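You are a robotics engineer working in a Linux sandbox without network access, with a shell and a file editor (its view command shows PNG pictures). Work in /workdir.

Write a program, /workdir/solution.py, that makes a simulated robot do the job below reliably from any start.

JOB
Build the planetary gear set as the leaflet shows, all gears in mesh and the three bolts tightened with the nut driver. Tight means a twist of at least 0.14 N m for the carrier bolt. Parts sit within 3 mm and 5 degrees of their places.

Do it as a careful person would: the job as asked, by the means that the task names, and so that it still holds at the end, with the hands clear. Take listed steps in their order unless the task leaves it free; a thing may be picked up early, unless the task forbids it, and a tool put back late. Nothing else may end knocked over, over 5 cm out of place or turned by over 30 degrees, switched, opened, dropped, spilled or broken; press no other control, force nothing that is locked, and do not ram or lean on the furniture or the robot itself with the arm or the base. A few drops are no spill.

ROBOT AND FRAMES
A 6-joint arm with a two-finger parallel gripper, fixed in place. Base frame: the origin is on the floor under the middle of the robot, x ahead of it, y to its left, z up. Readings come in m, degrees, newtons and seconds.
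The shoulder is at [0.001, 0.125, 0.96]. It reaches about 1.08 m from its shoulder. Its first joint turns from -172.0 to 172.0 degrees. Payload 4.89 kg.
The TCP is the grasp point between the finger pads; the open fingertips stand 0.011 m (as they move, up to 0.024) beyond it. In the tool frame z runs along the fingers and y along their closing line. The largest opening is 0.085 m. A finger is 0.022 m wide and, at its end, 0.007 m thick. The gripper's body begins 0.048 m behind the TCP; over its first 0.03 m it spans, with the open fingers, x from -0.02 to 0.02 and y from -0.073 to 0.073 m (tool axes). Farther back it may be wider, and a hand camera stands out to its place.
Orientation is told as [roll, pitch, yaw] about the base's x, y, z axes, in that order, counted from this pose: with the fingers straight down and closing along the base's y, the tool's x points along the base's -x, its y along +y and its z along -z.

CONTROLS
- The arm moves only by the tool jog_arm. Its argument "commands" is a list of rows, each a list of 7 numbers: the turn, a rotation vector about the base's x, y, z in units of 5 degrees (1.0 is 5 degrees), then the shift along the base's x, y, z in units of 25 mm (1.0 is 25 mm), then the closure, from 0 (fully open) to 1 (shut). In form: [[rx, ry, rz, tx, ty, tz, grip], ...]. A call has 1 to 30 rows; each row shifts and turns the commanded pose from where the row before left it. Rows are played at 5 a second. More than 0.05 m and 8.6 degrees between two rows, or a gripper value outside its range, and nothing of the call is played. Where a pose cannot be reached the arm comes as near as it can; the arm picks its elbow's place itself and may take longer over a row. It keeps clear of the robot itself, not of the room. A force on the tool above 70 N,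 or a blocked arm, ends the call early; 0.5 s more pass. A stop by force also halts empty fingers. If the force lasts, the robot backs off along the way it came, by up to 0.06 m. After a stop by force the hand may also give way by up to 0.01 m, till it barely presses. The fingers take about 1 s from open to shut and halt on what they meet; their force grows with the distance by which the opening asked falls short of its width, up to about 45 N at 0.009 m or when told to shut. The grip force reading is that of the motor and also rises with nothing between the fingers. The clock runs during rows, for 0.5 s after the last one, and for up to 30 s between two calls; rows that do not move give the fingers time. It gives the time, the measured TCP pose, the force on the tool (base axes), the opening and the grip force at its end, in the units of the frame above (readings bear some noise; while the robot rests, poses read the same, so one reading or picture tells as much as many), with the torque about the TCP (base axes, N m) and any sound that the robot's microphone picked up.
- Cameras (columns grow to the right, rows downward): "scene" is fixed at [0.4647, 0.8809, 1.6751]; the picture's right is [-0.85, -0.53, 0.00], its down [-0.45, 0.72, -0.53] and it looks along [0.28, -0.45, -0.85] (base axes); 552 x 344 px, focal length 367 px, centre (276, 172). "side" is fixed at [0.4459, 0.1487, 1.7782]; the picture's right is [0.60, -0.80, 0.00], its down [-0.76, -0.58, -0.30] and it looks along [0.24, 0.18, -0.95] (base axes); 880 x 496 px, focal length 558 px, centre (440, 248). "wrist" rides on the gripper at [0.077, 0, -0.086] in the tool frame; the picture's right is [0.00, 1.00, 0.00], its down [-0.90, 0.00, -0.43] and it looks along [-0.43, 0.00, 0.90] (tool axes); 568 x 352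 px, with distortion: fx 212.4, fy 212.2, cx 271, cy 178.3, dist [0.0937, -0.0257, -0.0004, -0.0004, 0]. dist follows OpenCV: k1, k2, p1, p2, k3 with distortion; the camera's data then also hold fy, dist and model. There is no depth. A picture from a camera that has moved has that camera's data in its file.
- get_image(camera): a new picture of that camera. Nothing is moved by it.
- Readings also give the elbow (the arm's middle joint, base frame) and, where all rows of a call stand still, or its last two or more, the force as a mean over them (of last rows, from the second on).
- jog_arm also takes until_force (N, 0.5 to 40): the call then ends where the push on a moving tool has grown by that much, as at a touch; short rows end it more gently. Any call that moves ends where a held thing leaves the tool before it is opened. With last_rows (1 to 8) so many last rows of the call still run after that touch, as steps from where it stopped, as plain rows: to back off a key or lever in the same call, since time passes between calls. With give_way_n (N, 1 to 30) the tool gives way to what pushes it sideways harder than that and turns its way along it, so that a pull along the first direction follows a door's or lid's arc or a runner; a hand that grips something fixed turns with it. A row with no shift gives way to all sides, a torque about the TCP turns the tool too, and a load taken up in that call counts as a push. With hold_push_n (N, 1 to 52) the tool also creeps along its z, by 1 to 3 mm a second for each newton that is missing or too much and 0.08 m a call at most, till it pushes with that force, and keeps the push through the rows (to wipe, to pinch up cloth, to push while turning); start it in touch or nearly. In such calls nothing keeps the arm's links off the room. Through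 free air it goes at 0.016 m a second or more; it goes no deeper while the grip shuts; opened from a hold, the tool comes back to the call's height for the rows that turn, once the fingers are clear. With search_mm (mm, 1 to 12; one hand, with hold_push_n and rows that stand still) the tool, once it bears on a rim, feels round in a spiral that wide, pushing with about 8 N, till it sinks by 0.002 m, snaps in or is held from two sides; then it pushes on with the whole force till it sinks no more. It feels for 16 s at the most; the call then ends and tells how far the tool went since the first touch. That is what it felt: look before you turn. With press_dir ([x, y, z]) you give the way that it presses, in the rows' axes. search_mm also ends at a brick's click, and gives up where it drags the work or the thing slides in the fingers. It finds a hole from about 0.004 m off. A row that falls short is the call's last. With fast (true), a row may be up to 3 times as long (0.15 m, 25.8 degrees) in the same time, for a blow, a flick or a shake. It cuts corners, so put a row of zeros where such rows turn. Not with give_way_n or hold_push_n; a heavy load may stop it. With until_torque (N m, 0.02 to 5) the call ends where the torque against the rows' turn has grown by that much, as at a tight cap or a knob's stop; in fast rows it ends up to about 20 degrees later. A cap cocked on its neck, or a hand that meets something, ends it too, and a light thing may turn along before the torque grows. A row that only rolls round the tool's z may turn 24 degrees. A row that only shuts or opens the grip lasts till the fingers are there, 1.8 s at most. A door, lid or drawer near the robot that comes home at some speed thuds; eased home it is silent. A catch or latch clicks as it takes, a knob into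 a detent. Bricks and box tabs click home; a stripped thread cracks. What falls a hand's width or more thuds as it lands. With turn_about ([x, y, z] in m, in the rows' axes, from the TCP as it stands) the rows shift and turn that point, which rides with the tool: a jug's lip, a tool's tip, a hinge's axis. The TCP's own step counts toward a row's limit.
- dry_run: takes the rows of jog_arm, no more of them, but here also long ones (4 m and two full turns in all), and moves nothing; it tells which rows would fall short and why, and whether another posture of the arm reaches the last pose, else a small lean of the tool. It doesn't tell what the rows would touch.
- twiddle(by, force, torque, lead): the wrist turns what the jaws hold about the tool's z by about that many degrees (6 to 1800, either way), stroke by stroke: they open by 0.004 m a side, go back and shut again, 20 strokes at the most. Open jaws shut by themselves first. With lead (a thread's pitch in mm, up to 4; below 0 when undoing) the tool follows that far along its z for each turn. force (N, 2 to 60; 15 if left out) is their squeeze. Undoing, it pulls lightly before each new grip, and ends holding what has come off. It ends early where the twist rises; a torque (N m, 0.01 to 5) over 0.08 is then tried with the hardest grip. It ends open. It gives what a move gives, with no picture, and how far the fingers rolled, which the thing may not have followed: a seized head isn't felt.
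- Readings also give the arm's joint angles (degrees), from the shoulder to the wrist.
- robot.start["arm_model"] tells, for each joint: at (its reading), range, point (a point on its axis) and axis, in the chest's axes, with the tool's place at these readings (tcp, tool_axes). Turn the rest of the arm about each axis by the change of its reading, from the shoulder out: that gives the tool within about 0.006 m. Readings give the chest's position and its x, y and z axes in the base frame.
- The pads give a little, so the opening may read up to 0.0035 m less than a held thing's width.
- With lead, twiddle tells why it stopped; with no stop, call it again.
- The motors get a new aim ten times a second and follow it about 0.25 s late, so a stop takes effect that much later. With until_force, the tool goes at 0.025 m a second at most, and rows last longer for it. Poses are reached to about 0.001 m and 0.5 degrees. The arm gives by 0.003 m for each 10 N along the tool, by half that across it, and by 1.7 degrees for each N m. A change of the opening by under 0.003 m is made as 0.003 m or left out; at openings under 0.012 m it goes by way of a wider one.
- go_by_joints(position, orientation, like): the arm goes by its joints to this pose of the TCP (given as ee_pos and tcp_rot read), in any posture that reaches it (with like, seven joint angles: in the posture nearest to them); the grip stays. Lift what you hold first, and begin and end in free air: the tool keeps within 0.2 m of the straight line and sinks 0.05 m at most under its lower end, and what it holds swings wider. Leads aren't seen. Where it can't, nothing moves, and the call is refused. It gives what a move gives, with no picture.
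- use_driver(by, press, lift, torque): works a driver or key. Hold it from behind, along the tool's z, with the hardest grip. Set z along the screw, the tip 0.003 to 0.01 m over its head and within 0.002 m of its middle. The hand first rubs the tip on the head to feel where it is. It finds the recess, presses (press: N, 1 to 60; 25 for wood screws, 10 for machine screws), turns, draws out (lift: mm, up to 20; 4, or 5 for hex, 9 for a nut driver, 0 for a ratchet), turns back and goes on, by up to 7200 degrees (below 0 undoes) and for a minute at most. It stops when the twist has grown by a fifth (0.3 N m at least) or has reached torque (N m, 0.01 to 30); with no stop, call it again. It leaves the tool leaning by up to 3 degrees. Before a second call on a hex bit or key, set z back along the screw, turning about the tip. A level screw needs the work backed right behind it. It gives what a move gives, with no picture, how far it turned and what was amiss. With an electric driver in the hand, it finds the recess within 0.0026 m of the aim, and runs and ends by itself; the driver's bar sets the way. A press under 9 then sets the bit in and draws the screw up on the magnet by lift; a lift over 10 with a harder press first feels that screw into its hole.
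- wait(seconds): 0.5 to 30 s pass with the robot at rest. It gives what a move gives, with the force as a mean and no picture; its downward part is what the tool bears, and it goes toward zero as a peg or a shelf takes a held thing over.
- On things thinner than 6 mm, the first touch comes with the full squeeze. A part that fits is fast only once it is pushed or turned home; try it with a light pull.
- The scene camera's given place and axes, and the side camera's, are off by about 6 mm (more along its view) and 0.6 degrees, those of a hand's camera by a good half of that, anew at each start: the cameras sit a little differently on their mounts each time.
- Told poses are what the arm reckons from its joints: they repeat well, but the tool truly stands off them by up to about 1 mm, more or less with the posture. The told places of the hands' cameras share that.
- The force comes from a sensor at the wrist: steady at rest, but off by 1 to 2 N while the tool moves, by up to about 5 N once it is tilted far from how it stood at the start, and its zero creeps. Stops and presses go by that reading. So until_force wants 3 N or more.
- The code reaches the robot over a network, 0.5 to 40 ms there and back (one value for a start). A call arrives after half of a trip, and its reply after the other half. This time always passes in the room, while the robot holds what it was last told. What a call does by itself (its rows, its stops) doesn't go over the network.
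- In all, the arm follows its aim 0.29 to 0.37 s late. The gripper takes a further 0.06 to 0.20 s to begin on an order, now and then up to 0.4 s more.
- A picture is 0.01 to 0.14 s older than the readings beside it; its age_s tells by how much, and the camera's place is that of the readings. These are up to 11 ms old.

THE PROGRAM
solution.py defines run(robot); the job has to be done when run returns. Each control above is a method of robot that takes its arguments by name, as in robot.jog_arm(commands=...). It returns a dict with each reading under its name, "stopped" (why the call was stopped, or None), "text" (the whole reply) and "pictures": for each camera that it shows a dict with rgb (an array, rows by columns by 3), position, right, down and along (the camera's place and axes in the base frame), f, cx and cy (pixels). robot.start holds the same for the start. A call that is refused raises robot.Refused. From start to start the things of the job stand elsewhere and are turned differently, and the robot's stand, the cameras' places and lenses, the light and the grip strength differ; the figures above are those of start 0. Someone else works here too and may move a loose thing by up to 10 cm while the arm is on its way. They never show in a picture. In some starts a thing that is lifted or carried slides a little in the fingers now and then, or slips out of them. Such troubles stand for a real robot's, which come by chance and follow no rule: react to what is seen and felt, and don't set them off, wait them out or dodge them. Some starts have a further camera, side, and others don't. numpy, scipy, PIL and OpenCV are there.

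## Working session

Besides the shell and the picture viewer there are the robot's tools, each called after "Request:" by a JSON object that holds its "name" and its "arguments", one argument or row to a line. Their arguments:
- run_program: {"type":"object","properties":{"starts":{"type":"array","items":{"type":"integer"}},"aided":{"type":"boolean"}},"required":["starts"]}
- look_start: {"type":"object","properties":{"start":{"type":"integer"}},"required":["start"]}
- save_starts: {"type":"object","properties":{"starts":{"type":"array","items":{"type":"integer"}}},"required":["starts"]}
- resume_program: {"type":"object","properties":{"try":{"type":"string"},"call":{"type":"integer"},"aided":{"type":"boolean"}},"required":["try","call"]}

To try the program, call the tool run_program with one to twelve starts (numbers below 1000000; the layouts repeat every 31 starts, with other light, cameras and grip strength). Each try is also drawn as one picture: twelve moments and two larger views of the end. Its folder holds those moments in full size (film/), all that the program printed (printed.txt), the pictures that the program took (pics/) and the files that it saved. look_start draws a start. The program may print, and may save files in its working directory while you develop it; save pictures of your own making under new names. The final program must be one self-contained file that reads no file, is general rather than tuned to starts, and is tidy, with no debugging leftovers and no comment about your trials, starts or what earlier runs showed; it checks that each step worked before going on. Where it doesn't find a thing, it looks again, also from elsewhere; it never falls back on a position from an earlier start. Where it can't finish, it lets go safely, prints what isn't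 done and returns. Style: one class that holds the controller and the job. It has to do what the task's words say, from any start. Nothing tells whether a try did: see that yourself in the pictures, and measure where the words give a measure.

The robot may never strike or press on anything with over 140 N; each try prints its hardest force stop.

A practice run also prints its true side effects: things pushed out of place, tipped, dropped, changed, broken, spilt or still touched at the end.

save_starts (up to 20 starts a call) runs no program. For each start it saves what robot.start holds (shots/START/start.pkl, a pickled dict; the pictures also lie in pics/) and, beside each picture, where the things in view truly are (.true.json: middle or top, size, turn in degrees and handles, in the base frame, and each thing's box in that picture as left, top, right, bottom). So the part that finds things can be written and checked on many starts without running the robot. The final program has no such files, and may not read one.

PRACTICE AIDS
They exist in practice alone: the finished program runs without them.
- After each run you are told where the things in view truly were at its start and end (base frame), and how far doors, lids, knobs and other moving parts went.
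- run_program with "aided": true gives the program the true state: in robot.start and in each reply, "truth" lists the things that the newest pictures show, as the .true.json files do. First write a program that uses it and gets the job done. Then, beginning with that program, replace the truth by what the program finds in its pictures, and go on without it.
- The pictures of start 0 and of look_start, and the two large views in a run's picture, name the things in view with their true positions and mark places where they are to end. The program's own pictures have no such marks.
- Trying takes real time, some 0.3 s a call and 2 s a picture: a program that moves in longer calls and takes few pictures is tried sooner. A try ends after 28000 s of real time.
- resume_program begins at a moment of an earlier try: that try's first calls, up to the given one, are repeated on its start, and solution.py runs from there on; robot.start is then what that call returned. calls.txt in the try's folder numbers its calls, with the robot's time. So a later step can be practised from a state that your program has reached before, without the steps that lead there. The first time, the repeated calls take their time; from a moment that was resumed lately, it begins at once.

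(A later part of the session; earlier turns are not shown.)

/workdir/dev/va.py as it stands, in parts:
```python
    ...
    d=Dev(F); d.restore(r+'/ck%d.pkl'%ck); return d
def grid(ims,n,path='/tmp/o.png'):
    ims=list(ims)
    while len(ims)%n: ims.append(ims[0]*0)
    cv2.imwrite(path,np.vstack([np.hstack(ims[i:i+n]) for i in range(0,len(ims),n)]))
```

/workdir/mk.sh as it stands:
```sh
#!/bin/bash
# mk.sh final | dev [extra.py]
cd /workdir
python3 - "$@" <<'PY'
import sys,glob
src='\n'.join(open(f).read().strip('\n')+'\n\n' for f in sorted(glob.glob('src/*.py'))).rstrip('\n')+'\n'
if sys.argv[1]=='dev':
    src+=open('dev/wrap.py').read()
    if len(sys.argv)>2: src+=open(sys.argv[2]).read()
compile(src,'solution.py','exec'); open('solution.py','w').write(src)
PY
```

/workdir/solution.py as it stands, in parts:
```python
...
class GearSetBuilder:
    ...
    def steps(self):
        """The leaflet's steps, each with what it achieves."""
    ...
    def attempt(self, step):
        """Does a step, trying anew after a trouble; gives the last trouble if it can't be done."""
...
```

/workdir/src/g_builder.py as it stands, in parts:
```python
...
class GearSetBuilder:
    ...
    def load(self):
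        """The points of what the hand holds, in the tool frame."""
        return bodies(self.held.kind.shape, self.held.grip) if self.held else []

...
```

Request:
{"name": "run_program", "arguments": {
  "starts": [500,501,502,503,504,505,506,507],
  "aided": false
}}

```text
start 500: the program ran to its end; ended at 1492 s after 771 calls; force stops 0; side effects: none; picture: runs/062_start500/film.png
truly, at the start (base frame, m): planet carrier middle [0.693, 0.433, 0.757], turned -86.0 degrees; bronze thrust washer middle [0.621, 0.706, 0.759], turned -93.0 degrees; bronze thrust washer middle [0.618, 0.658, 0.759], turned -93.0 degrees; bronze thrust washer middle [0.616, 0.61, 0.759], turned -93.0 degrees; bronze thrust washer middle [0.613, 0.562, 0.759], turned -93.0 degrees; needle bearing middle [0.58, 0.657, 0.758], turned -104.0 degrees; planet gear middle [0.652, -0.076, 0.749], turned 46.0 degrees; needle bearing middle [0.51, 0.63, 0.749], turned -94.0 degrees; planet gear middle [0.629, 0.209, 0.749], turned -39.0 degrees; needle bearing middle [0.61, 0.826, 0.749], turned 1.0 degrees; planet gear middle [0.549, 0.123, 0.749], turned -137.0 degrees; sun gear middle [0.506, 0.384, 0.768], turned 81.0 degrees; ring gear middle [0.745, 0.216, 0.756], turned -178.0 degrees; carrier plate middle [0.751, 0.766, 0.75], turned 72.0 degrees; thrust bearing middle [0.561, 0.285, 0.745], turned -3.0 degrees; carrier bolt middle [0.82, 0.49, 0.747], turned 168.0 degrees
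truly, at the end (base frame, m): planet carrier middle [0.693, 0.433, 0.757], turned -87.0 degrees; bronze thrust washer middle [0.695, 0.392, 0.751], turned -55.0 degrees; bronze thrust washer middle [0.656, 0.452, 0.751], turned -148.0 degrees; bronze thrust washer middle [0.728, 0.456, 0.751], turned -93.0 degrees; bronze thrust washer middle [0.693, 0.433, 0.751], turned -81.0 degrees; needle bearing middle [0.657, 0.452, 0.761], turned 176.0 degrees; planet gear middle [0.657, 0.452, 0.761], turned 80.0 degrees; needle bearing middle [0.728, 0.455, 0.761], turned -117.0 degrees; planet gear middle [0.695, 0.392, 0.761], turned -88.0 degrees; needle bearing middle [0.695, 0.392, 0.761], turned -82.0 degrees; planet gear middle [0.728, 0.455, 0.761], turned -114.0 degrees; sun gear middle [0.693, 0.433, 0.78], turned 73.0 degrees; ring gear middle [0.694, 0.432, 0.766], turned -118.0 degrees; carrier plate middle [0.693, 0.433, 0.781], turned 33.0 degrees; thrust bearing middle [0.693, 0.433, 0.796], turned 25.0 degrees; carrier bolt middle [0.658, 0.411, 0.773], turned -163.0 degrees
The gear set is built and its bolts are tight.

start 501: the program ran to its end; ended at 1299 s after 651 calls; force stops 0; side effects: none; picture: runs/062_start501/film.png
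truly, at the start (base frame, m): planet carrier middle [0.649, 0.415, 0.757], turned -88.0 degrees; bronze thrust washer middle [0.613, 0.684, 0.759], turned -91.0 degrees; bronze thrust washer middle [0.612, 0.636, 0.759], turned -91.0 degrees; bronze thrust washer middle [0.611, 0.588, 0.759], turned -91.0 degrees; bronze thrust washer middle [0.609, 0.54, 0.759], turned -91.0 degrees; needle bearing middle [0.496, 0.593, 0.749], turned 44.0 degrees; planet gear middle [0.568, 0.15, 0.749], turned 83.0 degrees; needle bearing middle [0.679, 0.633, 0.749], turned -18.0 degrees; planet gear middle [0.557, 0.278, 0.749], turned 117.0 degrees; needle bearing middle [0.516, 0.451, 0.749], turned -139.0 degrees; planet gear middle [0.48, 0.308, 0.749], turned -134.0 degrees; sun gear middle [0.818, 0.492, 0.768], turned -168.0 degrees; ring gear middle [0.748, 0.23, 0.756], turned -117.0 degrees; carrier plate middle [0.741, 0.747, 0.75], turned -129.0 degrees; thrust bearing middle [0.488, 0.025, 0.745], turned -139.0 degrees; carrier bolt middle [0.547, 0.358, 0.747], turned -98.0 degrees
truly, at the end (base frame, m): planet carrier middle [0.65, 0.415, 0.757], turned -88.0 degrees; bronze thrust washer middle [0.651, 0.373, 0.751], turned -108.0 degrees; bronze thrust washer middle [0.613, 0.434, 0.751], turned -146.0 degrees; bronze thrust washer middle [0.686, 0.437, 0.751], turned -95.0 degrees; bronze thrust washer middle [0.65, 0.414, 0.751], turned -80.0 degrees; needle bearing middle [0.614, 0.434, 0.761], turned 32.0 degrees; planet gear middle [0.614, 0.434, 0.761], turned 102.0 degrees; needle bearing middle [0.652, 0.373, 0.761], turned -5.0 degrees; planet gear middle [0.652, 0.373, 0.761], turned 172.0 degrees; needle bearing middle [0.686, 0.437, 0.761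], turned -136.0 degrees; planet gear middle [0.686, 0.437, 0.761], turned -140.0 degrees; sun gear middle [0.651, 0.415, 0.78], turned -164.0 degrees; ring gear middle [0.651, 0.414, 0.766], turned -74.0 degrees; carrier plate middle [0.651, 0.415, 0.781], turned -88.0 degrees; thrust bearing middle [0.65, 0.414, 0.796], turned -87.0 degrees; carrier bolt middle [0.649, 0.457, 0.773], turned -104.0 degrees
The gear set is built and its bolts are tight.

start 502: the program ran to its end; ended at 1650 s after 788 calls; force stops 0; side effects: none; picture: runs/062_start502/film.png
truly, at the start (base frame, m): planet carrier middle [0.573, -0.591, 0.757], turned 38.0 degrees; bronze thrust washer middle [0.721, -0.294, 0.759], turned -135.0 degrees; bronze thrust washer middle [0.687, -0.328, 0.759], turned -135.0 degrees; bronze thrust washer middle [0.654, -0.362, 0.759], turned -135.0 degrees; bronze thrust washer middle [0.62, -0.396, 0.759], turned -135.0 degrees; needle bearing middle [0.738, -0.463, 0.749], turned 11.0 degrees; planet gear middle [0.31, -0.538, 0.749], turned 45.0 degrees; needle bearing middle [0.593, -0.226, 0.749], turned 150.0 degrees; planet gear middle [0.509, -0.4, 0.749], turned -175.0 degrees; needle bearing middle [0.701, -0.444, 0.749], turned -140.0 degrees; planet gear middle [0.141, -0.713, 0.749], turned -139.0 degrees; sun gear middle [0.417, -0.531, 0.768], turned -52.0 degrees; ring gear middle [0.429, -0.72, 0.756], turned -22.0 degrees; carrier plate middle [0.882, -0.442, 0.75], turned 146.0 degrees; thrust bearing middle [0.304, -0.629, 0.745], turned 154.0 degrees; carrier bolt middle [0.653, -0.5, 0.747], turned -121.0 degrees
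truly, at the end (base frame, m): planet carrier middle [0.573, -0.592, 0.757], turned 38.0 degrees; bronze thrust washer middle [0.536, -0.577, 0.751], turned 139.0 degrees; bronze thrust washer middle [0.58, -0.634, 0.772], turned -65.0 degrees; bronze thrust washer middle [0.606, -0.566, 0.751], turned -25.0 degrees; bronze thrust washer middle [0.573, -0.591, 0.751], turned -87.0 degrees; needle bearing middle [0.738, -0.463, 0.749], turned 11.0 degrees; planet gear middle [0.31, -0.538, 0.749], turned 45.0 degrees; needle bearing middle [0.593, -0.226, 0.749], turned 150.0 degrees; planet gear middle [0.509, -0.4, 0.749], turned -175.0 degrees; needle bearing middle [0.701, -0.444, 0.749], turned -140.0 degrees; planet gear middle [0.141, -0.713, 0.749], turned -139.0 degrees; sun gear middle [0.417, -0.531, 0.768], turned -52.0 degrees; ring gear middle [0.429, -0.72, 0.756], turned -22.0 degrees; carrier plate middle [0.882, -0.442, 0.75], turned 146.0 degrees; thrust bearing middle [0.304, -0.629, 0.745], turned 154.0 degrees; carrier bolt middle [0.653, -0.5, 0.747], turned -121.0 degrees
Stopped because there is no bronze washer in sight that the fingers can take. Not done: fit a bronze washer; fit a needle bearing; fit a needle bearing; fit a needle bearing; fit a planet gear; fit a planet gear; fit a planet gear; fit a sun gear; fit a ring gear; fit a carrier plate; fit a bolt; fit a bolt; fit a bolt; tighten a bolt; tighten a bolt; tighten a bolt; put the nut driver back; fit a thrust bearing.

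start 503: the program ran to its end; ended at 1309 s after 672 calls; force stops 0; side effects: none; picture: runs/062_start503/film.png
truly, at the start (base frame, m): planet carrier middle [0.668, 0.349, 0.757], turned -99.0 degrees; bronze thrust washer middle [0.63, 0.657, 0.759], turned -100.0 degrees; bronze thrust washer middle [0.622, 0.61, 0.759], turned -100.0 degrees; bronze thrust washer middle [0.613, 0.563, 0.759], turned -100.0 degrees; bronze thrust washer middle [0.605, 0.515, 0.759], turned -100.0 degrees; needle bearing middle [0.551, 0.314, 0.749], turned -70.0 degrees; planet gear middle [0.522, 0.042, 0.749], turned 119.0 degrees; needle bearing middle [0.476, 0.498, 0.749], turned -6.0 degrees; planet gear middle [0.487, 0.14, 0.749], turned 104.0 degrees; needle bearing middle [0.472, 0.325, 0.749], turned -26.0 degrees; planet gear middle [0.495, 0.268, 0.749], turned -16.0 degrees; sun gear middle [0.802, 0.469, 0.768], turned -130.0 degrees; ring gear middle [0.703, 0.114, 0.756], turned -88.0 degrees; carrier plate middle [0.794, 0.625, 0.75], turned -79.0 degrees; thrust bearing middle [0.562, 0.173, 0.745], turned 167.0 degrees; carrier bolt middle [0.522, 0.437, 0.747], turned 27.0 degrees
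truly, at the end (base frame, m): planet carrier middle [0.668, 0.35, 0.757], turned -99.0 degrees; bronze thrust washer middle [0.661, 0.309, 0.751], turned -110.0 degrees; bronze thrust washer middle [0.636, 0.376, 0.751], turned 165.0 degrees; bronze thrust washer middle [0.706, 0.364, 0.751], turned -108.0 degrees; bronze thrust washer middle [0.668, 0.35, 0.751], turned -98.0 degrees; needle bearing middle [0.636, 0.376, 0.761], turned -56.0 degrees; planet gear middle [0.636, 0.376, 0.761], turned 139.0 degrees; needle bearing middle [0.661, 0.309, 0.761], turned -1.0 degrees; planet gear middle [0.706, 0.365, 0.761], turned 164.0 degrees; needle bearing middle [0.707, 0.365, 0.761], turned -45.0 degrees; planet gear middle [0.662, 0.309, 0.761], turned -31.0 degrees; sun gear middle [0.668, 0.35, 0.78], turned -138.0 degrees; ring gear middle [0.668, 0.351, 0.766], turned -100.0 degrees; carrier plate middle [0.668, 0.35, 0.781], turned -99.0 degrees; thrust bearing middle [0.668, 0.351, 0.796], turned -177.0 degrees; carrier bolt middle [0.701, 0.323, 0.773], turned 130.0 degrees
The gear set is built and its bolts are tight.

start 504: the program ran to its end; ended at 1229 s after 595 calls; force stops 0; side effects: none; picture: runs/062_start504/film.png
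truly, at the start (base frame, m): planet carrier middle [0.751, 0.272, 0.757], turned -116.0 degrees; bronze thrust washer middle [0.621, 0.574, 0.759], turned -104.0 degrees; bronze thrust washer middle [0.609, 0.528, 0.759], turned -104.0 degrees; bronze thrust washer middle [0.597, 0.481, 0.759], turned -104.0 degrees; bronze thrust washer middle [0.585, 0.435, 0.759], turned -104.0 degrees; needle bearing middle [0.476, 0.594, 0.749], turned 169.0 degrees; planet gear middle [0.493, 0.067, 0.749], turned -158.0 degrees; needle bearing middle [0.572, 0.262, 0.749], turned -132.0 degrees; planet gear middle [0.576, 0.203, 0.749], turned 72.0 degrees; needle bearing middle [0.469, 0.36, 0.749], turned 0.0 degrees; planet gear middle [0.725, -0.148, 0.749], turned 155.0 degrees; sun gear middle [0.7, 0.517, 0.768], turned 94.0 degrees; ring gear middle [0.629, 0.045, 0.756], turned 84.0 degrees; carrier plate middle [0.749, 0.682, 0.75], turned 132.0 degrees; thrust bearing middle [0.555, -0.115, 0.745], turned 17.0 degrees; carrier bolt middle [0.54, 0.311, 0.747], turned 61.0 degrees
truly, at the end (base frame, m): planet carrier middle [0.751, 0.272, 0.757], turned -116.0 degrees; bronze thrust washer middle [0.732, 0.235, 0.751], turned -108.0 degrees; bronze thrust washer middle [0.728, 0.306, 0.751], turned 176.0 degrees; bronze thrust washer middle [0.792, 0.275, 0.751], turned -117.0 degrees; bronze thrust washer middle [0.751, 0.272, 0.751], turned -108.0 degrees; needle bearing middle [0.733, 0.236, 0.761], turned 143.0 degrees; planet gear middle [0.792, 0.275, 0.761], turned -164.0 degrees; needle bearing middle [0.728, 0.306, 0.761], turned -155.0 degrees; planet gear middle [0.728, 0.307, 0.761], turned 55.0 degrees; needle bearing middle [0.792, 0.275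, 0.761], turned -11.0 degrees; planet gear middle [0.733, 0.235, 0.761], turned -116.0 degrees; sun gear middle [0.751, 0.272, 0.78], turned 84.0 degrees; ring gear middle [0.75, 0.272, 0.766], turned 109.0 degrees; carrier plate middle [0.751, 0.272, 0.781], turned 124.0 degrees; thrust bearing middle [0.751, 0.272, 0.796], turned 52.0 degrees; carrier bolt middle [0.774, 0.237, 0.773], turned 96.0 degrees
The gear set is built and its bolts are tight.

start 505: the program ran to its end; ended at 1286 s after 661 calls; force stops 0; side effects: none; picture: runs/062_start505/film.png
truly, at the start (base frame, m): planet carrier middle [0.705, 0.354, 0.757], turned 15.0 degrees; bronze thrust washer middle [0.679, 0.65, 0.759], turned -87.0 degrees; bronze thrust washer middle [0.681, 0.602, 0.759], turned -87.0 degrees; bronze thrust washer middle [0.683, 0.554, 0.759], turned -87.0 degrees; bronze thrust washer middle [0.685, 0.506, 0.759], turned -87.0 degrees; needle bearing middle [0.583, 0.425, 0.749], turned -148.0 degrees; planet gear middle [0.55, 0.335, 0.749], turned 23.0 degrees; needle bearing middle [0.54, 0.477, 0.749], turned 147.0 degrees; planet gear middle [0.621, 0.15, 0.749], turned -1.0 degrees; needle bearing middle [0.569, 0.526, 0.749], turned 124.0 degrees; planet gear middle [0.638, -0.13, 0.749], turned 163.0 degrees; sun gear middle [0.85, 0.503, 0.768], turned -97.0 degrees; ring gear middle [0.739, 0.107, 0.756], turned 92.0 degrees; carrier plate middle [0.858, 0.657, 0.75], turned 83.0 degrees; thrust bearing middle [0.566, 0.232, 0.745], turned 157.0 degrees; carrier bolt middle [0.537, 0.425, 0.747], turned 119.0 degrees
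truly, at the end (base frame, m): planet carrier middle [0.705, 0.354, 0.757], turned 15.0 degrees; bronze thrust washer middle [0.694, 0.314, 0.751], turned -139.0 degrees; bronze thrust washer middle [0.676, 0.383, 0.751], turned -163.0 degrees; bronze thrust washer middle [0.745, 0.364, 0.751], turned -103.0 degrees; bronze thrust washer middle [0.705, 0.354, 0.751], turned -93.0 degrees; needle bearing middle [0.745, 0.365, 0.761], turned -148.0 degrees; planet gear middle [0.695, 0.315, 0.761], turned 61.0 degrees; needle bearing middle [0.676, 0.383, 0.761], turned 142.0 degrees; planet gear middle [0.745, 0.365, 0.761], turned 62.0 degrees; needle bearing middle [0.695, 0.315, 0.761], turned 158.0 degrees; planet gear middle [0.676, 0.384, 0.761], turned 134.0 degrees; sun gear middle [0.705, 0.354, 0.78], turned -104.0 degrees; ring gear middle [0.705, 0.355, 0.766], turned 75.0 degrees; carrier plate middle [0.705, 0.355, 0.781], turned 134.0 degrees; thrust bearing middle [0.705, 0.354, 0.796], turned 166.0 degrees; carrier bolt middle [0.716, 0.395, 0.773], turned 176.0 degrees
The gear set is built and its bolts are tight.

start 506: the program ran to its end; ended at 1509 s after 771 calls; force stops 0; side effects: none; picture: runs/062_start506/film.png
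truly, at the start (base frame, m): planet carrier middle [0.831, 0.316, 0.757], turned 1.0 degrees; bronze thrust washer middle [0.642, 0.663, 0.759], turned -83.0 degrees; bronze thrust washer middle [0.647, 0.615, 0.759], turned -83.0 degrees; bronze thrust washer middle [0.653, 0.568, 0.759], turned -83.0 degrees; bronze thrust washer middle [0.659, 0.52, 0.759], turned -83.0 degrees; needle bearing middle [0.875, 0.503, 0.749], turned 145.0 degrees; planet gear middle [0.626, -0.014, 0.749], turned -76.0 degrees; needle bearing middle [0.532, 0.367, 0.749], turned 119.0 degrees; planet gear middle [0.6, 0.234, 0.749], turned 112.0 degrees; needle bearing middle [0.551, 0.53, 0.749], turned -83.0 degrees; planet gear middle [0.557, -0.005, 0.749], turned 32.0 degrees; sun gear middle [0.587, 0.367, 0.768], turned 86.0 degrees; ring gear middle [0.726, 0.125, 0.756], turned 15.0 degrees; carrier plate middle [0.837, 0.607, 0.75], turned 116.0 degrees; thrust bearing middle [0.52, 0.293, 0.745], turned 106.0 degrees; carrier bolt middle [0.726, 0.387, 0.747], turned 118.0 degrees
truly, at the end (base frame, m): planet carrier middle [0.83, 0.315, 0.757], turned 0.0 degrees; bronze thrust washer middle [0.81, 0.28, 0.751], turned -96.0 degrees; bronze thrust washer middle [0.809, 0.351, 0.751], turned -179.0 degrees; bronze thrust washer middle [0.871, 0.316, 0.751], turned -125.0 degrees; bronze thrust washer middle [0.83, 0.316, 0.751], turned -117.0 degrees; needle bearing middle [0.81, 0.279, 0.761], turned 141.0 degrees; planet gear middle [0.809, 0.35, 0.761], turned -71.0 degrees; planet gear middle [0.81, 0.279, 0.761], turned 24.0 degrees; needle bearing middle [0.809, 0.351, 0.761], turned -109.0 degrees; planet gear middle [0.871, 0.315, 0.761], turned 94.0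 degrees; sun gear middle [0.831, 0.315, 0.78], turned 81.0 degrees; ring gear middle [0.83, 0.314, 0.766], turned 53.0 degrees; carrier plate middle [0.831, 0.315, 0.781], turned 120.0 degrees; thrust bearing middle [0.831, 0.315, 0.796], turned 96.0 degrees; carrier bolt middle [0.788, 0.315, 0.773], turned 145.0 degrees; carrier bolt middle [0.852, 0.279, 0.773], turned 70.0 degrees
The gear set is built and its bolts are tight.

start 507: the program ran to its end; ended at 1302 s after 647 calls; force stops 0; side effects: none; picture: runs/062_start507/film.png
truly, at the start (base frame, m): planet carrier middle [0.63, 0.337, 0.757], turned -31.0 degrees; bronze thrust washer middle [0.665, 0.65, 0.759], turned -87.0 degrees; bronze thrust washer middle [0.668, 0.602, 0.759], turned -87.0 degrees; bronze thrust washer middle [0.67, 0.554, 0.759], turned -87.0 degrees; bronze thrust washer middle [0.673, 0.506, 0.759], turned -87.0 degrees; needle bearing middle [0.625, 0.738, 0.749], turned 165.0 degrees; planet gear middle [0.595, -0.007, 0.749], turned -70.0 degrees; needle bearing middle [0.768, 0.368, 0.749], turned -94.0 degrees; planet gear middle [0.815, 0.255, 0.749], turned -137.0 degrees; needle bearing middle [0.843, 0.362, 0.749], turned 56.0 degrees; planet gear middle [0.503, 0.034, 0.749], turned 158.0 degrees; sun gear middle [0.813, 0.462, 0.768], turned -174.0 degrees; ring gear middle [0.734, 0.115, 0.756], turned -102.0 degrees; carrier plate middle [0.801, 0.613, 0.75], turned -152.0 degrees; thrust bearing middle [0.739, -0.121, 0.745], turned -45.0 degrees; carrier bolt middle [0.741, 0.491, 0.747], turned 39.0 degrees
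truly, at the end (base frame, m): planet carrier middle [0.631, 0.337, 0.757], turned -31.0 degrees; bronze thrust washer middle [0.666, 0.316, 0.751], turned 118.0 degrees; bronze thrust washer middle [0.595, 0.317, 0.751], turned -87.0 degrees; bronze thrust washer middle [0.631, 0.378, 0.751], turned -151.0 degrees; bronze thrust washer middle [0.63, 0.337, 0.751], turned -88.0 degrees; needle bearing middle [0.666, 0.316, 0.761], turned 120.0 degrees; planet gear middle [0.595, 0.317, 0.761], turned 18.0 degrees; needle bearing middle [0.631, 0.378, 0.761], turned -54.0 degrees; planet gear middle [0.666, 0.316, 0.761], turned -127.0 degrees; needle bearing middle [0.595, 0.317, 0.761], turned 41.0 degrees; planet gear middle [0.631, 0.378, 0.761], turned -174.0 degrees; sun gear middle [0.631, 0.338, 0.78], turned -171.0 degrees; ring gear middle [0.63, 0.337, 0.766], turned -61.0 degrees; carrier plate middle [0.631, 0.337, 0.781], turned -150.0 degrees; thrust bearing middle [0.631, 0.337, 0.796], turned -19.0 degrees; carrier bolt middle [0.667, 0.358, 0.773], turned -110.0 degrees
The gear set is built and its bolts are tight.
```

```bash
cd /workdir; ls runs/062_start502 runs/062_start502/film; ls runs/062_start502/pics | grep png | tr '\n' ' ' | cut -c1-2500; grep -n "^PIN\|^POST\|^CARRIER\|^WASHER\|PIN_TOP\b.*=" -A1 src/b_parts.py | head -30
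```

```text
runs/062_start502:
calls.txt
film
film.png
pics
printed.txt
solution.py

runs/062_start502/film:
00_0s.png
01_36s.png
02_109s.png
03_167s.png
04_238s.png
05_367s.png
06_502s.png
07_700s.png
08_985s.png
09_1164s.png
10_1451s.png
11_1650s.png
000_scene.png 000_side.png 000_wrist.png 003_wrist.png 006_wrist.png 008_wrist.png 011_wrist.png 013_wrist.png 016_wrist.png 018_wrist.png 021_wrist.png 024_wrist.png 026_wrist.png 029_wrist.png 032_wrist.png 034_wrist.png 038_wrist.png 040_wrist.png 043_wrist.png 046_wrist.png 048_wrist.png 051_wrist.png 053_wrist.png 056_wrist.png 060_wrist.png 063_wrist.png 071_wrist.png 073_wrist.png 079_wrist.png 082_wrist.png 085_wrist.png 093_wrist.png 095_wrist.png 100_wrist.png 104_wrist.png 106_wrist.png 114_wrist.png 116_wrist.png 124_wrist.png 138_wrist.png 154_wrist.png 161_wrist.png 163_wrist.png 166_wrist.png 170_wrist.png 172_wrist.png 174_wrist.png 177_wrist.png 179_wrist.png 181_wrist.png 183_wrist.png 185_wrist.png 187_wrist.png 190_wrist.png 192_wrist.png 194_wrist.png 196_wrist.png 198_wrist.png 200_wrist.png 203_wrist.png 205_wrist.png 207_wrist.png 211_wrist.png 213_wrist.png 220_wrist.png 222_wrist.png 233_wrist.png 252_wrist.png 265_wrist.png 271_wrist.png 275_wrist.png 277_wrist.png 279_wrist.png 281_wrist.png 283_wrist.png 286_wrist.png 288_wrist.png 290_wrist.png 292_wrist.png 294_wrist.png 296_wrist.png 298_wrist.png 300_wrist.png 302_wrist.png 305_wrist.png 309_wrist.png 311_wrist.png 398_wrist.png 400_wrist.png 404_wrist.png 406_wrist.png 408_wrist.png 411_wrist.png 413_wrist.png 415_wrist.png 417_wrist.png 419_wrist.png 421_wrist.png 423_wrist.png 425_wrist.png 427_wrist.png 429_wrist.png 431_wrist.png 433_wrist.png 435_wrist.png 438_wrist.png 441_wrist.png 444_wrist.png 528_wrist.png 530_wrist.png 532_wrist.png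 534_wrist.png 536_wrist.png 538_wrist.png 540_wrist.png 542_wrist.png 544_wrist.png 546_wrist.png 548_wrist.png 550_wrist.png 552_wrist.png 554_wrist.png 558_wrist.png 560_wrist.png 562_wrist.png 580_wrist.png 582_wrist.png 585_wrist.png 587_wrist.png 589_wrist.png 591_wrist.png 593_wrist.png 595_wrist.png 597_wrist.png 599_wrist.png 601_wrist.png 603_wrist.png 605_wrist.png 607_wrist.png 609_wrist.png 613_wrist.png 615_wrist.png 630_wrist.png 632_wrist.png 638_wrist.png 642_wrist.png 644_wrist.png 648_wrist.png 650_wrist.png 652_wrist.png 654_wrist.png 656_wrist.png 658_wrist.png 660_wrist.png 662_wrist.png 664_wrist.png 666_wrist.png 668_wrist.png 670_wrist.png 672_wrist.png 674_wrist.png 676_wrist.png 679_wrist.png 681_wrist.png 683_wrist.png 687_wrist.png 689_wrist.png 691_wrist.png 693_wrist.png 695_wrist.png 697_wrist.png 699_wrist.png 701_wrist.png 703_wrist.png 705_wrist.png 707_wrist.png 709_wrist.png 711_wrist.png 713_wrist
69:PINS = 41.25 * heading(np.array([0.0, 120.0, 240.0]))
70:POSTS = 42.0 * heading(np.array([60.0, 180.0, 300.0]))
71:CARRIER_FLOOR, GEAR_SEAT, POST_TOP, PIN_TOP = 10.0, 12.0, 31.0, 35.0
72-BLOCK_TOP, PEG_TOP, RACK_TOP = 9.0, 18.0, 29.0
--
79:CARRIER = kind_of("carrier", 1, 71, PIN_TOP, [
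80-    solid(71, 0, CARRIER_FLOOR, 0), face(70.6, CARRIER_FLOOR, 0.5), solid(5, 0, 24, 0), face(4.75, 24.6),
--
84:WASHER = kind_of("bronze washer", 4, 15, 2, [solid(15, 0, 2, inner=6.8), face(6.8, 2, 0.3)],
85-                 colour="bronze", grip=(30, 1, -2.5), drop=6.0)
```

View /workdir/runs/062_start502/film.png

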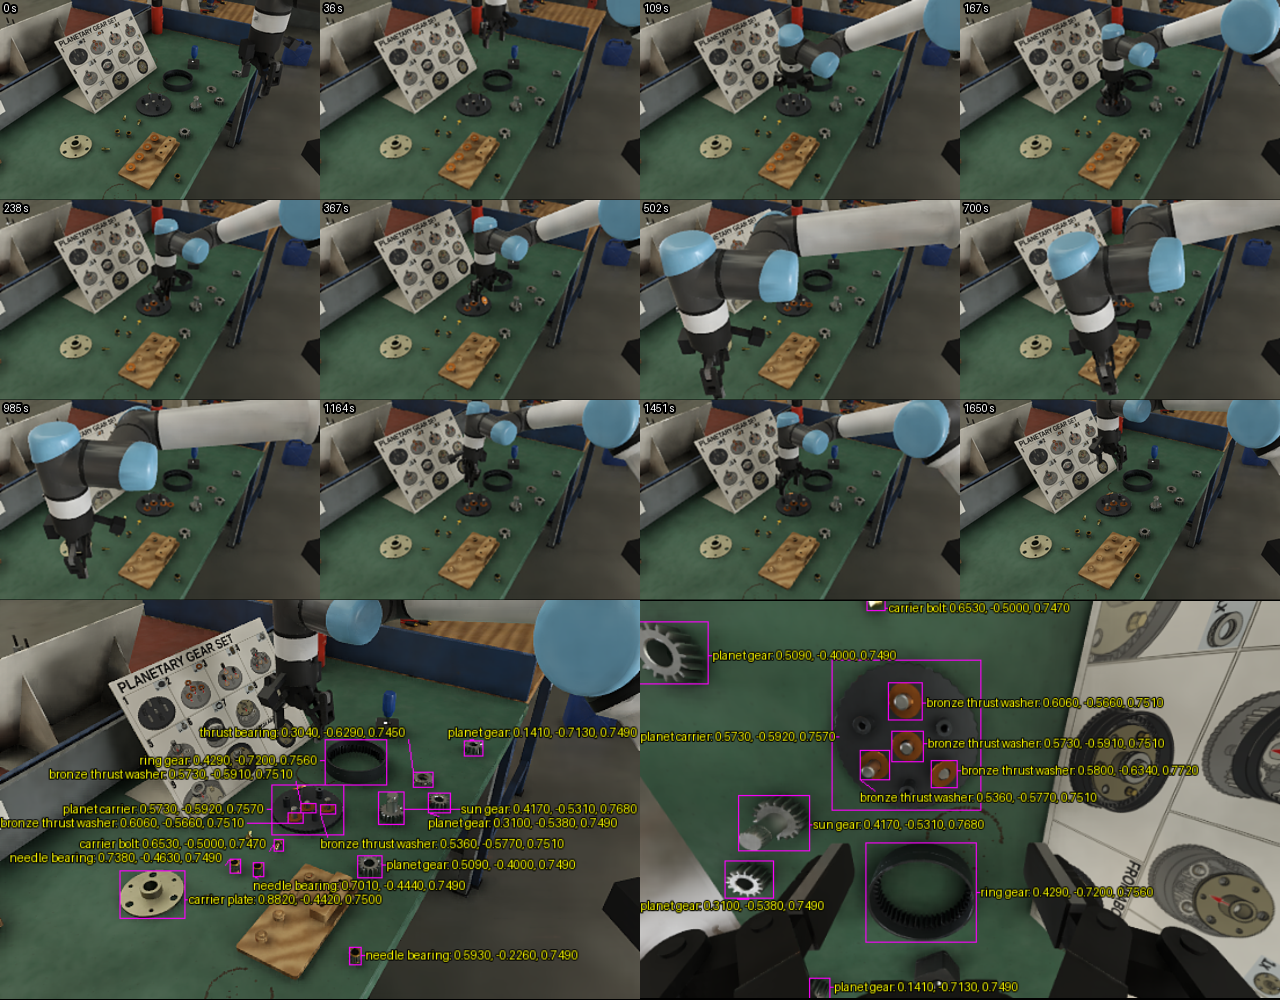

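```bash
cd /workdir && cat > dev/strip.py <<'E'
import sys,cv2,numpy as np
run=sys.argv[1]; ims=[]
for n in sys.argv[2:]:
    a=cv2.imread('/workdir/runs/%s/pics/%03d_wrist.png'%(run,int(n))); h,w=a.shape[:2]
    import json; j=json.load(open('/workdir/runs/%s/pics/%03d_wrist.json'%(run,int(n))))
    f=j.get('f',j.get('fx')); cx,cy=j['cx'],j['cy']; half=0.42*f
    M=np.array([[half/160,0,cx-half],[0,half/160,cy+0.08*f-half]])
    b=cv2.warpAffine(a,M,(320,320),flags=cv2.INTER_CUBIC|cv2.WARP_INVERSE_MAP); b=(255*(b/255.)**0.7).astype(np.uint8)
    cv2.putText(b,n,(3,15),0,.5,(0,255,255),1); ims.append(b)
while len(ims)%4: ims.append(ims[0]*0)
cv2.imwrite('/tmp/o.png',np.vstack([np.hstack(ims[i:i+4]) for i in range(0,len(ims),4)]))
E
python3 dev/strip.py 062_start502 104 106 114 116 124 138 154 161 213 220 222 233 252 265 271 275
```

```text
(no output)
```

View /tmp/o.png

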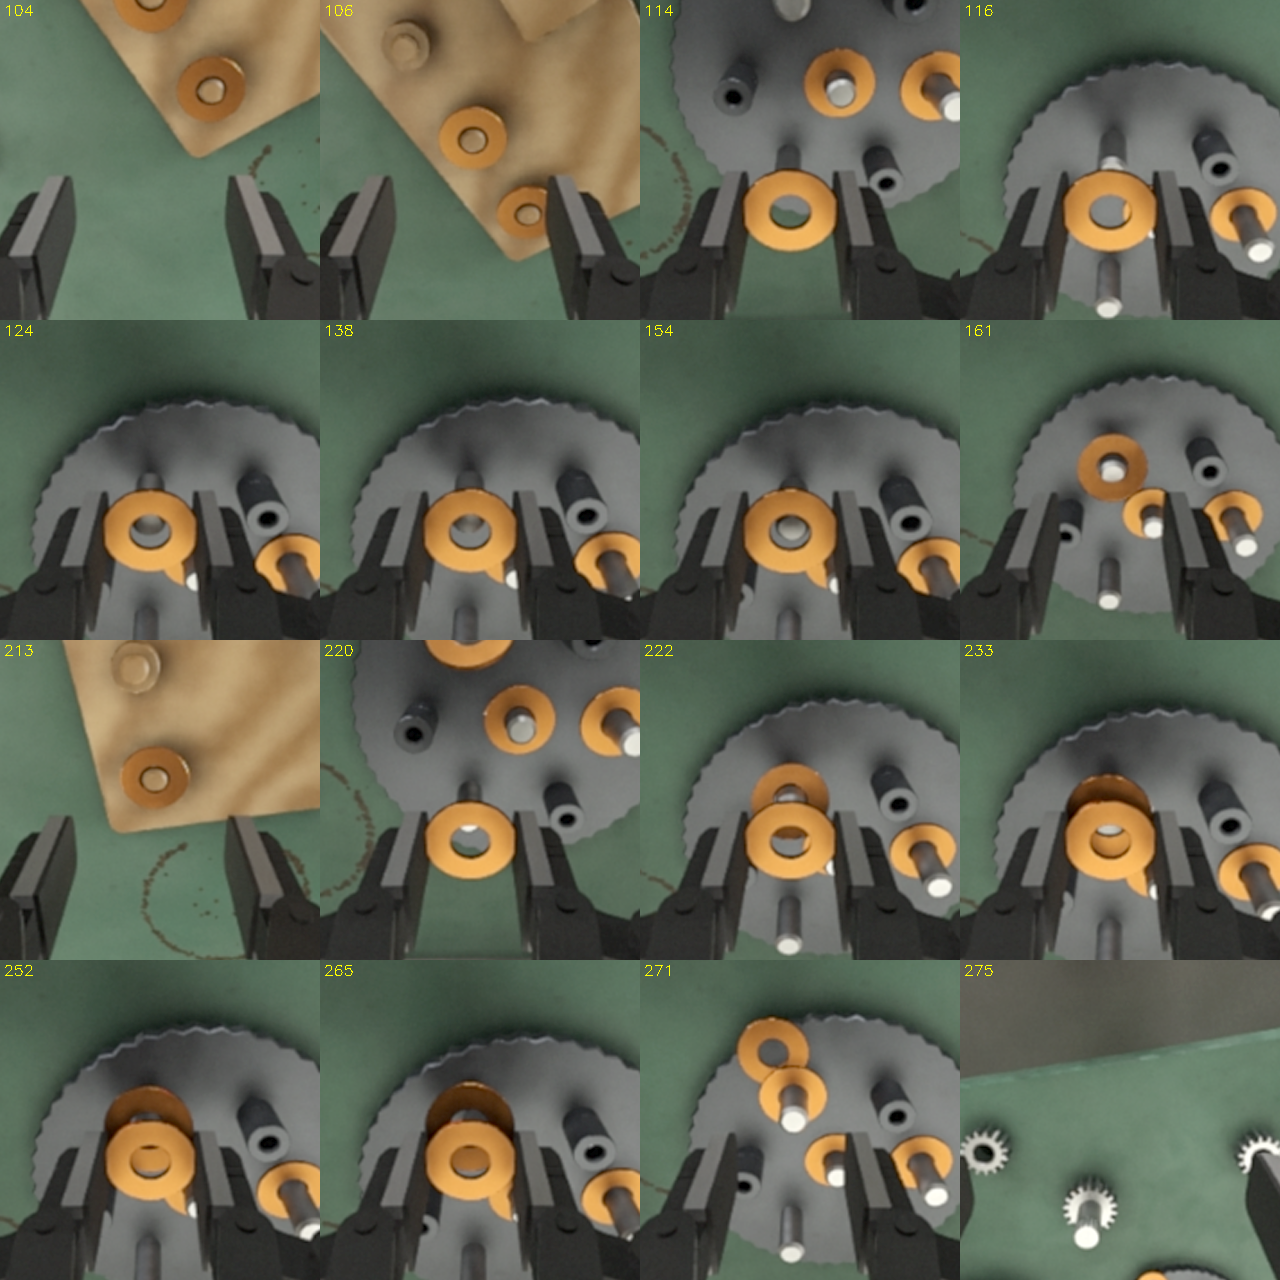

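```bash
cd /workdir && cp solution.py /workdir/dev/final_062.py && cat > /tmp/extra.py <<'E'

def main(d):
    for i in range(5): d.attempt(d.steps()[0][1])
E
./mk.sh dev /tmp/extra.py; sed -n 106,162p runs/062_start502/calls.txt | awk '{printf "%s:%s%s ", $1,$2,($4=="get_image"?"*":"")}'; sed -n 79,84p src/b_parts.py
```

```text
106:234.8 107:235.9 108:237.4 109:238.5 110:239.6 111:241.3 112:242.4 113:243.4 114:245.1 115:246.2 116:246.2* 117:247.4 118:249.1 119:250.2 120:251.2 121:252.9 122:254.0 123:255.1 124:256.1 125:257.2 126:258.8 127:259.9 128:260.9 129:262.6 130:263.7 131:263.7* 132:264.8 133:266.4 134:268.1 135:269.2 136:270.9 137:270.9* 138:275.0 139:275.0* 140:281.6 141:281.6* 142:283.3 143:285.0 144:288.8 145:288.9* 146:291.7 147:291.7* 148:295.5 149:295.5* 150:298.5 151:298.5* 152:301.6 153:301.6* 154:304.6 155:304.6* 156:307.6 157:307.6* 158:311.0 159:311.0* 160:313.9 161:313.9* 162:316.7 CARRIER = kind_of("carrier", 1, 71, PIN_TOP, [
    solid(71, 0, CARRIER_FLOOR, 0), face(70.6, CARRIER_FLOOR, 0.5), solid(5, 0, 24, 0), face(4.75, 24.6),
    *(piece for at in PINS for piece in (solid(5.8, 0, PIN_TOP - 1, 0, at), face(5.85, PIN_TOP - 1, 1, at))),
    *(piece for at in POSTS for piece in (solid(7, 0, POST_TOP, 0, at), face(7, POST_TOP, 0.5, at),
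                                          bore(3.1, POST_TOP, 1, at)))], period=120)
WASHER = kind_of("bronze washer", 4, 15, 2, [solid(15, 0, 2, inner=6.8), face(6.8, 2, 0.3)],
```

Request:
{"name": "run_program", "arguments": {
  "starts": [502],
  "aided": true
}}

```text
start 502: the program ran to its end; ended at 274 s after 130 calls; force stops 0; side effects: none; picture: runs/063_start502/film.png
truly, at the start (base frame, m): planet carrier middle [0.573, -0.591, 0.757], turned 38.0 degrees; bronze thrust washer middle [0.721, -0.294, 0.759], turned -135.0 degrees; bronze thrust washer middle [0.687, -0.328, 0.759], turned -135.0 degrees; bronze thrust washer middle [0.654, -0.362, 0.759], turned -135.0 degrees; bronze thrust washer middle [0.62, -0.396, 0.759], turned -135.0 degrees; needle bearing middle [0.738, -0.463, 0.749], turned 11.0 degrees; planet gear middle [0.31, -0.538, 0.749], turned 45.0 degrees; needle bearing middle [0.593, -0.226, 0.749], turned 150.0 degrees; planet gear middle [0.509, -0.4, 0.749], turned -175.0 degrees; needle bearing middle [0.701, -0.444, 0.749], turned -140.0 degrees; planet gear middle [0.141, -0.713, 0.749], turned -139.0 degrees; sun gear middle [0.417, -0.531, 0.768], turned -52.0 degrees; ring gear middle [0.429, -0.72, 0.756], turned -22.0 degrees; carrier plate middle [0.882, -0.442, 0.75], turned 146.0 degrees; thrust bearing middle [0.304, -0.629, 0.745], turned 154.0 degrees; carrier bolt middle [0.653, -0.5, 0.747], turned -121.0 degrees
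truly, at the end (base frame, m): planet carrier middle [0.573, -0.591, 0.757], turned 38.0 degrees; bronze thrust washer middle [0.578, -0.632, 0.751], turned -177.0 degrees; bronze thrust washer middle [0.535, -0.575, 0.751], turned 163.0 degrees; bronze thrust washer middle [0.605, -0.566, 0.751], turned -26.0 degrees; bronze thrust washer middle [0.573, -0.591, 0.751], turned -92.0 degrees; needle bearing middle [0.738, -0.463, 0.749], turned 11.0 degrees; planet gear middle [0.31, -0.538, 0.749], turned 45.0 degrees; needle bearing middle [0.593, -0.226, 0.749], turned 150.0 degrees; planet gear middle [0.509, -0.4, 0.749], turned -175.0 degrees; needle bearing middle [0.701, -0.444, 0.749], turned -140.0 degrees; planet gear middle [0.141, -0.713, 0.749], turned -139.0 degrees; sun gear middle [0.417, -0.531, 0.768], turned -52.0 degrees; ring gear middle [0.429, -0.72, 0.756], turned -22.0 degrees; carrier plate middle [0.882, -0.442, 0.75], turned 146.0 degrees; thrust bearing middle [0.304, -0.629, 0.745], turned 154.0 degrees; carrier bolt middle [0.653, -0.5, 0.747], turned -121.0 degrees
```

```bash
cd /workdir && grep -v "^   #\|STOCK" runs/063_start502/log.txt | cut -c1-170; grep -B4 "INSERT" runs/063_start502/log.txt | grep "^   #"| cut -c1-200; sed -n 50,125p runs/062_start502/calls.txt | awk '{printf "%s:%s%s ", $1,$2,($4=="get_image"?"*":"")}'
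```

```text
CALIBRATED [ 3.43  0.49  0.98  0.02 -0.23 -0.14] 739.4568135453496
CK 44
MEASURE #49 bronze washer 0.87 [ 619.31 -395.74  758.46] moved [-0.01  0.02 -0.83] lean 0.0 spin 0.0 TRUE d=[-0.69  0.26 -0.54] tilt 0 
PICK #49 bronze washer fit cost 2.2 [ 619.31 -395.74  778.19  -96.      0.      0.  ] 42
GRIP #58 bronze washer [-0.65  0.01 20.94] change [-0.26  0.01  0.  ] [0. 0. 0.] score 0.93 TRUE d=[-0.58  0.03 -0.14] tilt 0 
MEASURE #58 carrier 0.73 [ 572.86 -591.04  756.96] moved [ 0.15 -0.1  -0.28] lean 0.0 spin 37.8 TRUE d=[-0.14 -0.04 -0.04] tilt 0 dyaw -0.2
INSERT #60 bronze washer lowerings 1 left -0.1
SITS #63 bronze washer True 0.96 gap 0.4 
CONFIRM #63 bronze washer 0 TRUE d=[-0.32 -0.16 -0.54] tilt 0  real 147s
CK 63
MEASURE #68 bronze washer 0.84 [ 653.52 -361.92  758.46] moved [ 0.14  0.04 -0.41] lean 0.0 spin 0.0 TRUE d=[-0.48  0.08 -0.54] tilt 0 
MEASURE #73 bronze washer 0.86 [ 653.34 -361.77  758.46] moved [-0.17  0.14  0.  ] lean 0.0 spin 0.0 TRUE d=[-0.66  0.23 -0.54] tilt 0 
MEASURE #78 bronze washer 0.84 [ 653.42 -361.86  758.46] moved [ 0.08 -0.08  0.  ] lean 0.0 spin 0.0 TRUE d=[-0.58  0.14 -0.54] tilt 0 
PICK #78 bronze washer fit cost 2.3 [ 653.42 -361.86  778.19  -96.      0.      0.  ] 42
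GRIP #87 bronze washer [-0.16  0.01 21.44] change [-0.54  0.    0.  ] [0. 0. 0.] score 0.89 TRUE d=[ 0.67 -0.03 -0.54] tilt 0 
MEASURE #87 carrier 0.76 [ 572.5  -590.93  756.96] moved [-0.18  0.23  0.  ] lean 0.0 spin 37.8 TRUE d=[-0.5   0.07 -0.04] tilt 0 dyaw -0.2
INSERT #89 bronze washer lowerings 1 left -0.1
SITS #92 bronze washer True 0.90 gap 0.4 
CONFIRM #92 bronze washer 1 TRUE d=[ 0.28  0.03 -0.54] tilt 0  real 181s
CK 92
MEASURE #97 bronze washer 0.80 [ 687.23 -327.69  758.46] moved [ 0.11  0.21 -0.75] lean 0.0 spin 0.0 TRUE d=[ 0.23  0.31 -0.54] tilt 0 
PICK #97 bronze washer fit cost 1.8 [ 687.23 -327.69  778.19   12.      0.      0.  ] 42
GRIP #106 bronze washer [-1.28  0.23 20.04] change [-0.62  0.23  0.  ] [0. 0. 0.] score 0.90 TRUE d=[ 0.09 -0.4  -0.45] tilt 0 
MEASURE #106 carrier 0.77 [ 572.97 -590.93  756.96] moved [0.33 0.27 0.  ] lean 0.0 spin 37.8 TRUE d=[-0.03  0.07 -0.04] tilt 0 dyaw -0.2
INSERT #108 bronze washer lowerings 1 left 0.3
SITS #111 bronze washer True 0.94 gap 0.3 
CONFIRM #111 bronze washer 2 TRUE d=[-0.13 -0.41 -0.54] tilt 0  real 210s
CK 111
MEASURE #116 bronze washer 0.87 [ 721.23 -293.58  758.46] moved [ 0.38  0.46 -1.25] lean 0.0 spin 0.0 TRUE d=[ 0.23  0.42 -0.54] tilt 0 
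PICK #116 bronze washer fit cost 1.2 [ 721.23 -293.58  778.19  -12.      0.      0.  ] 42
GRIP #125 bronze washer [-0.28  0.27 21.14] change [-0.44  0.26  0.  ] [0. 0. 0.] score 0.91 TRUE d=[ 0.33 -0.49 -0.04] tilt 0 
MEASURE #125 carrier 0.77 [ 572.85 -590.88  756.96] moved [-0.15  0.27  0.  ] lean 0.0 spin 37.8 TRUE d=[-0.15  0.12 -0.04] tilt 0 dyaw -0.2
INSERT #127 bronze washer lowerings 1 left -0.3
SITS #130 bronze washer True 0.94 gap 0.7 
CONFIRM #130 bronze washer 3 TRUE d=[ 0.35  0.28 -0.54] tilt 0  real 235s
CK 130
END real 235s cpu 73s mem 401
   #59 jog 2  t=164 [ 572.3 -590.4  788.1] [-53.1   0.   -0.3] F [0.4, 0.4, 0.6] M [-0.05, 0.05, 0.01] op 29.7 40.7    
   #60 jog 5 {'until_force': 8} t=166 [ 572.5 -590.6  776.3] [-53.1   0.   -0.3] F [0.2, 0.0, 0.4] M [-0.05, 0.0, 0.0] op 29.7 40.9    
   #88 jog 2  t=208 [ 604.9 -565.5  798.8] [12.2  0.  -0.2] F [0.3, 0.2, 0.8] M [-0.04, 0.02, 0.02] op 29.7 40.5    
   #89 jog 8 {'until_force': 8} t=211 [ 605.3 -565.6  776.8] [12.2  0.  -0.2] F [-0.2, -0.2, 0.2] M [0.01, -0.04, 0.02] op 29.7 40.4    
   #107 jog 2  t=238 [ 534.2 -574.5  797.5] [-49.9   0.3  -0.2] F [0.1, 0.3, 0.3] M [-0.05, 0.03, 0.01] op 29.3 40.5    
   #108 jog 8 {'until_force': 8} t=240 [ 534.6 -574.7  775.8] [-49.9   0.2  -0.3] F [0.3, -2.0, 1.3] M [-0.05, -0.1, -0.01] op 29.3 40.8    
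   #126 jog 2  t=269 [ 578.6 -631.5  798.6] [-54.1  -0.3  -0.3] F [-0.2, 0.2, 0.2] M [-0.02, -0.03, 0.0] op 29.3 40.8    
   #127 jog 8 {'until_force': 8} t=271 [ 578.6 -632.   776.3] [-54.1  -0.2  -0.3] F [0.6, 0.5, -0.2] M [-0.09, 0.09, 0.0] op 29.3 40.9    
50:150.4 51:151.5 52:155.4 53:156.7 54:157.9 55:161.8 56:161.8* 57:164.1 58:164.1* 59:165.3 60:167.0 61:168.8 62:170.5 63:170.5* 64:172.0 65:175.2 66:175.2* 67:177.3 68:177.3* 69:178.7 70:179.8 71:183.7 72:184.9 73:186.2 74:191.3 75:191.3* 76:193.4 77:193.4* 78:194.7 79:196.9 80:198.2 81:199.9 82:199.9* 83:201.4 84:205.3 85:205.3* 86:207.4 87:207.4* 88:208.7 89:209.8 90:213.7 91:215.2 92:216.5 93:220.7 94:220.7* 95:223.0 96:223.0* 97:224.3 98:226.0 99:227.1 100:228.2 101:229.9 102:230.9 103:230.9* 104:232.1 105:233.7 106:234.8 107:235.9 108:237.4 109:238.5 110:239.6 111:241.3 112:242.4 113:243.4 114:245.1 115:246.2 116:246.2* 117:247.4 118:249.1 119:250.2 120:251.2 121:252.9 122:254.0 123:255.1 124:256.1 125:257.2 
```

```bash
cd /workdir && cat dev/va.py | cut -c1-260; cat runs/062_start502/pics/116_wrist.json | tr -d ' \n' | cut -c1-600; echo; grep -n "def make_view" -A22 src/c_vision.py
```

```text
def views_at(run,nums):
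    run,calls=calls_of(run); mount=pickle.load(open(run+'/mount.pkl','rb')); out=[]
    for n in nums:
        st=[c[2] for c in calls[:n] if 'ee_pos' in c[2] and c[0]!='get_image'][-1]; r=with_rgb(calls[n][2])
        hand=np.r_[np.array(st['ee_pos'])*1000,st['tcp_rot'][::-1]]; tool=hand_frame(hand); P=gripper(round(st['opening']*1000))
        v=hidden(make_view(r['pictures']['wrist'],mount),[to_world(tool,p) for p in P.fingers+P.linkage]); out.append(changed(v,tool=tool,truth=r.get('truth'),opening=st['opening']*1000))
    return out
def sv(run,end):
    r,calls=calls_of(run); nums=[]; i=end
    while i>0 and (calls[i][0]!='get_image' or [c[2] for c in calls[:i] if c[0]!='get_image'][-1]['ee_pos'][2]>0.95):
        if calls[i][0]=='get_image' and calls[i][1]['camera']=='wrist': nums.append(i)
        i-=1
    return views_at(run,nums[::-1])
def dev_at(run,ck):
    r,calls=calls_of(run)
    class F: Refused=Exception
    F.start=[c[2] for c in calls[:ck+1] if 'ee_pos' in c[2] and c[0]!='get_image'][-1]
    d=Dev(F); d.restore(r+'/ck%d.pkl'%ck); return d
def grid(ims,n,path='/tmp/o.png'):
    ims=list(ims)
    while len(ims)%n: ims.append(ims[0]*0)
    cv2.imwrite(path,np.vstack([np.hstack(ims[i:i+n]) for i in range(0,len(ims),n)]))
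{"position":[0.4848,-0.5163,0.8983],"right":[0.7683,0.6401,-0.0051],"down":[0.5795,-0.6921,0.4304],"along":[0.2719,-0.3335,-0.9027],"f":212.4,"cx":271.0,"cy":178.3,"fy":212.2,"dist":[0.0937,-0.0257,-0.0004,-0.0004,0],"model":"radial","age_s":0.033}

40:def make_view(picture, mount):
41-    """A picture with its camera, its colour ratios against the green bench and its edges."""
42-    left, _, right = np.linalg.svd([picture["right"], picture["down"], picture["along"]])
43-    image = cv2.GaussianBlur(picture["rgb"].astype(np.float32), (0, 0), 0.7)
44-    logs = np.log(image + 8)
45-    red, blue, light = logs[..., 0] - logs[..., 1], logs[..., 2] - logs[..., 1], logs.mean(axis=2)
46-    green = (red < -0.08) & (blue < 0) & (red + blue < -0.25)
47-    red, blue = (ratio - (np.median(ratio[green]) if green.any() else -0.25) for ratio in (red, blue))
48-    view = Record(
49-        told=frame(1000 * np.asarray(picture["position"]), left @ right),
50-        fx=picture["f"], fy=picture.get("fy", picture["f"]), cx=picture["cx"], cy=picture["cy"],
51-        dist=picture.get("dist", np.zeros(5)), red=red, blue=blue, light=light,
52-        clear=np.pad(np.ones((len(red) - 4, len(red[0]) - 4), np.float32), 2), **edges_of(image))
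53-    return mounted(view, mount)
54-
55-
56-def suited(views, kind):
57-    """The views with the edges that show a kind best: brass shows by its hue, and shadows have none."""
58-    if kind.colour != "brass":
59-        return views
60-    return [changed(view, **edges_of(np.dstack([25 * view.light, 100 * view.red, 60 * view.blue]))) for view in views]
61-
62-
```

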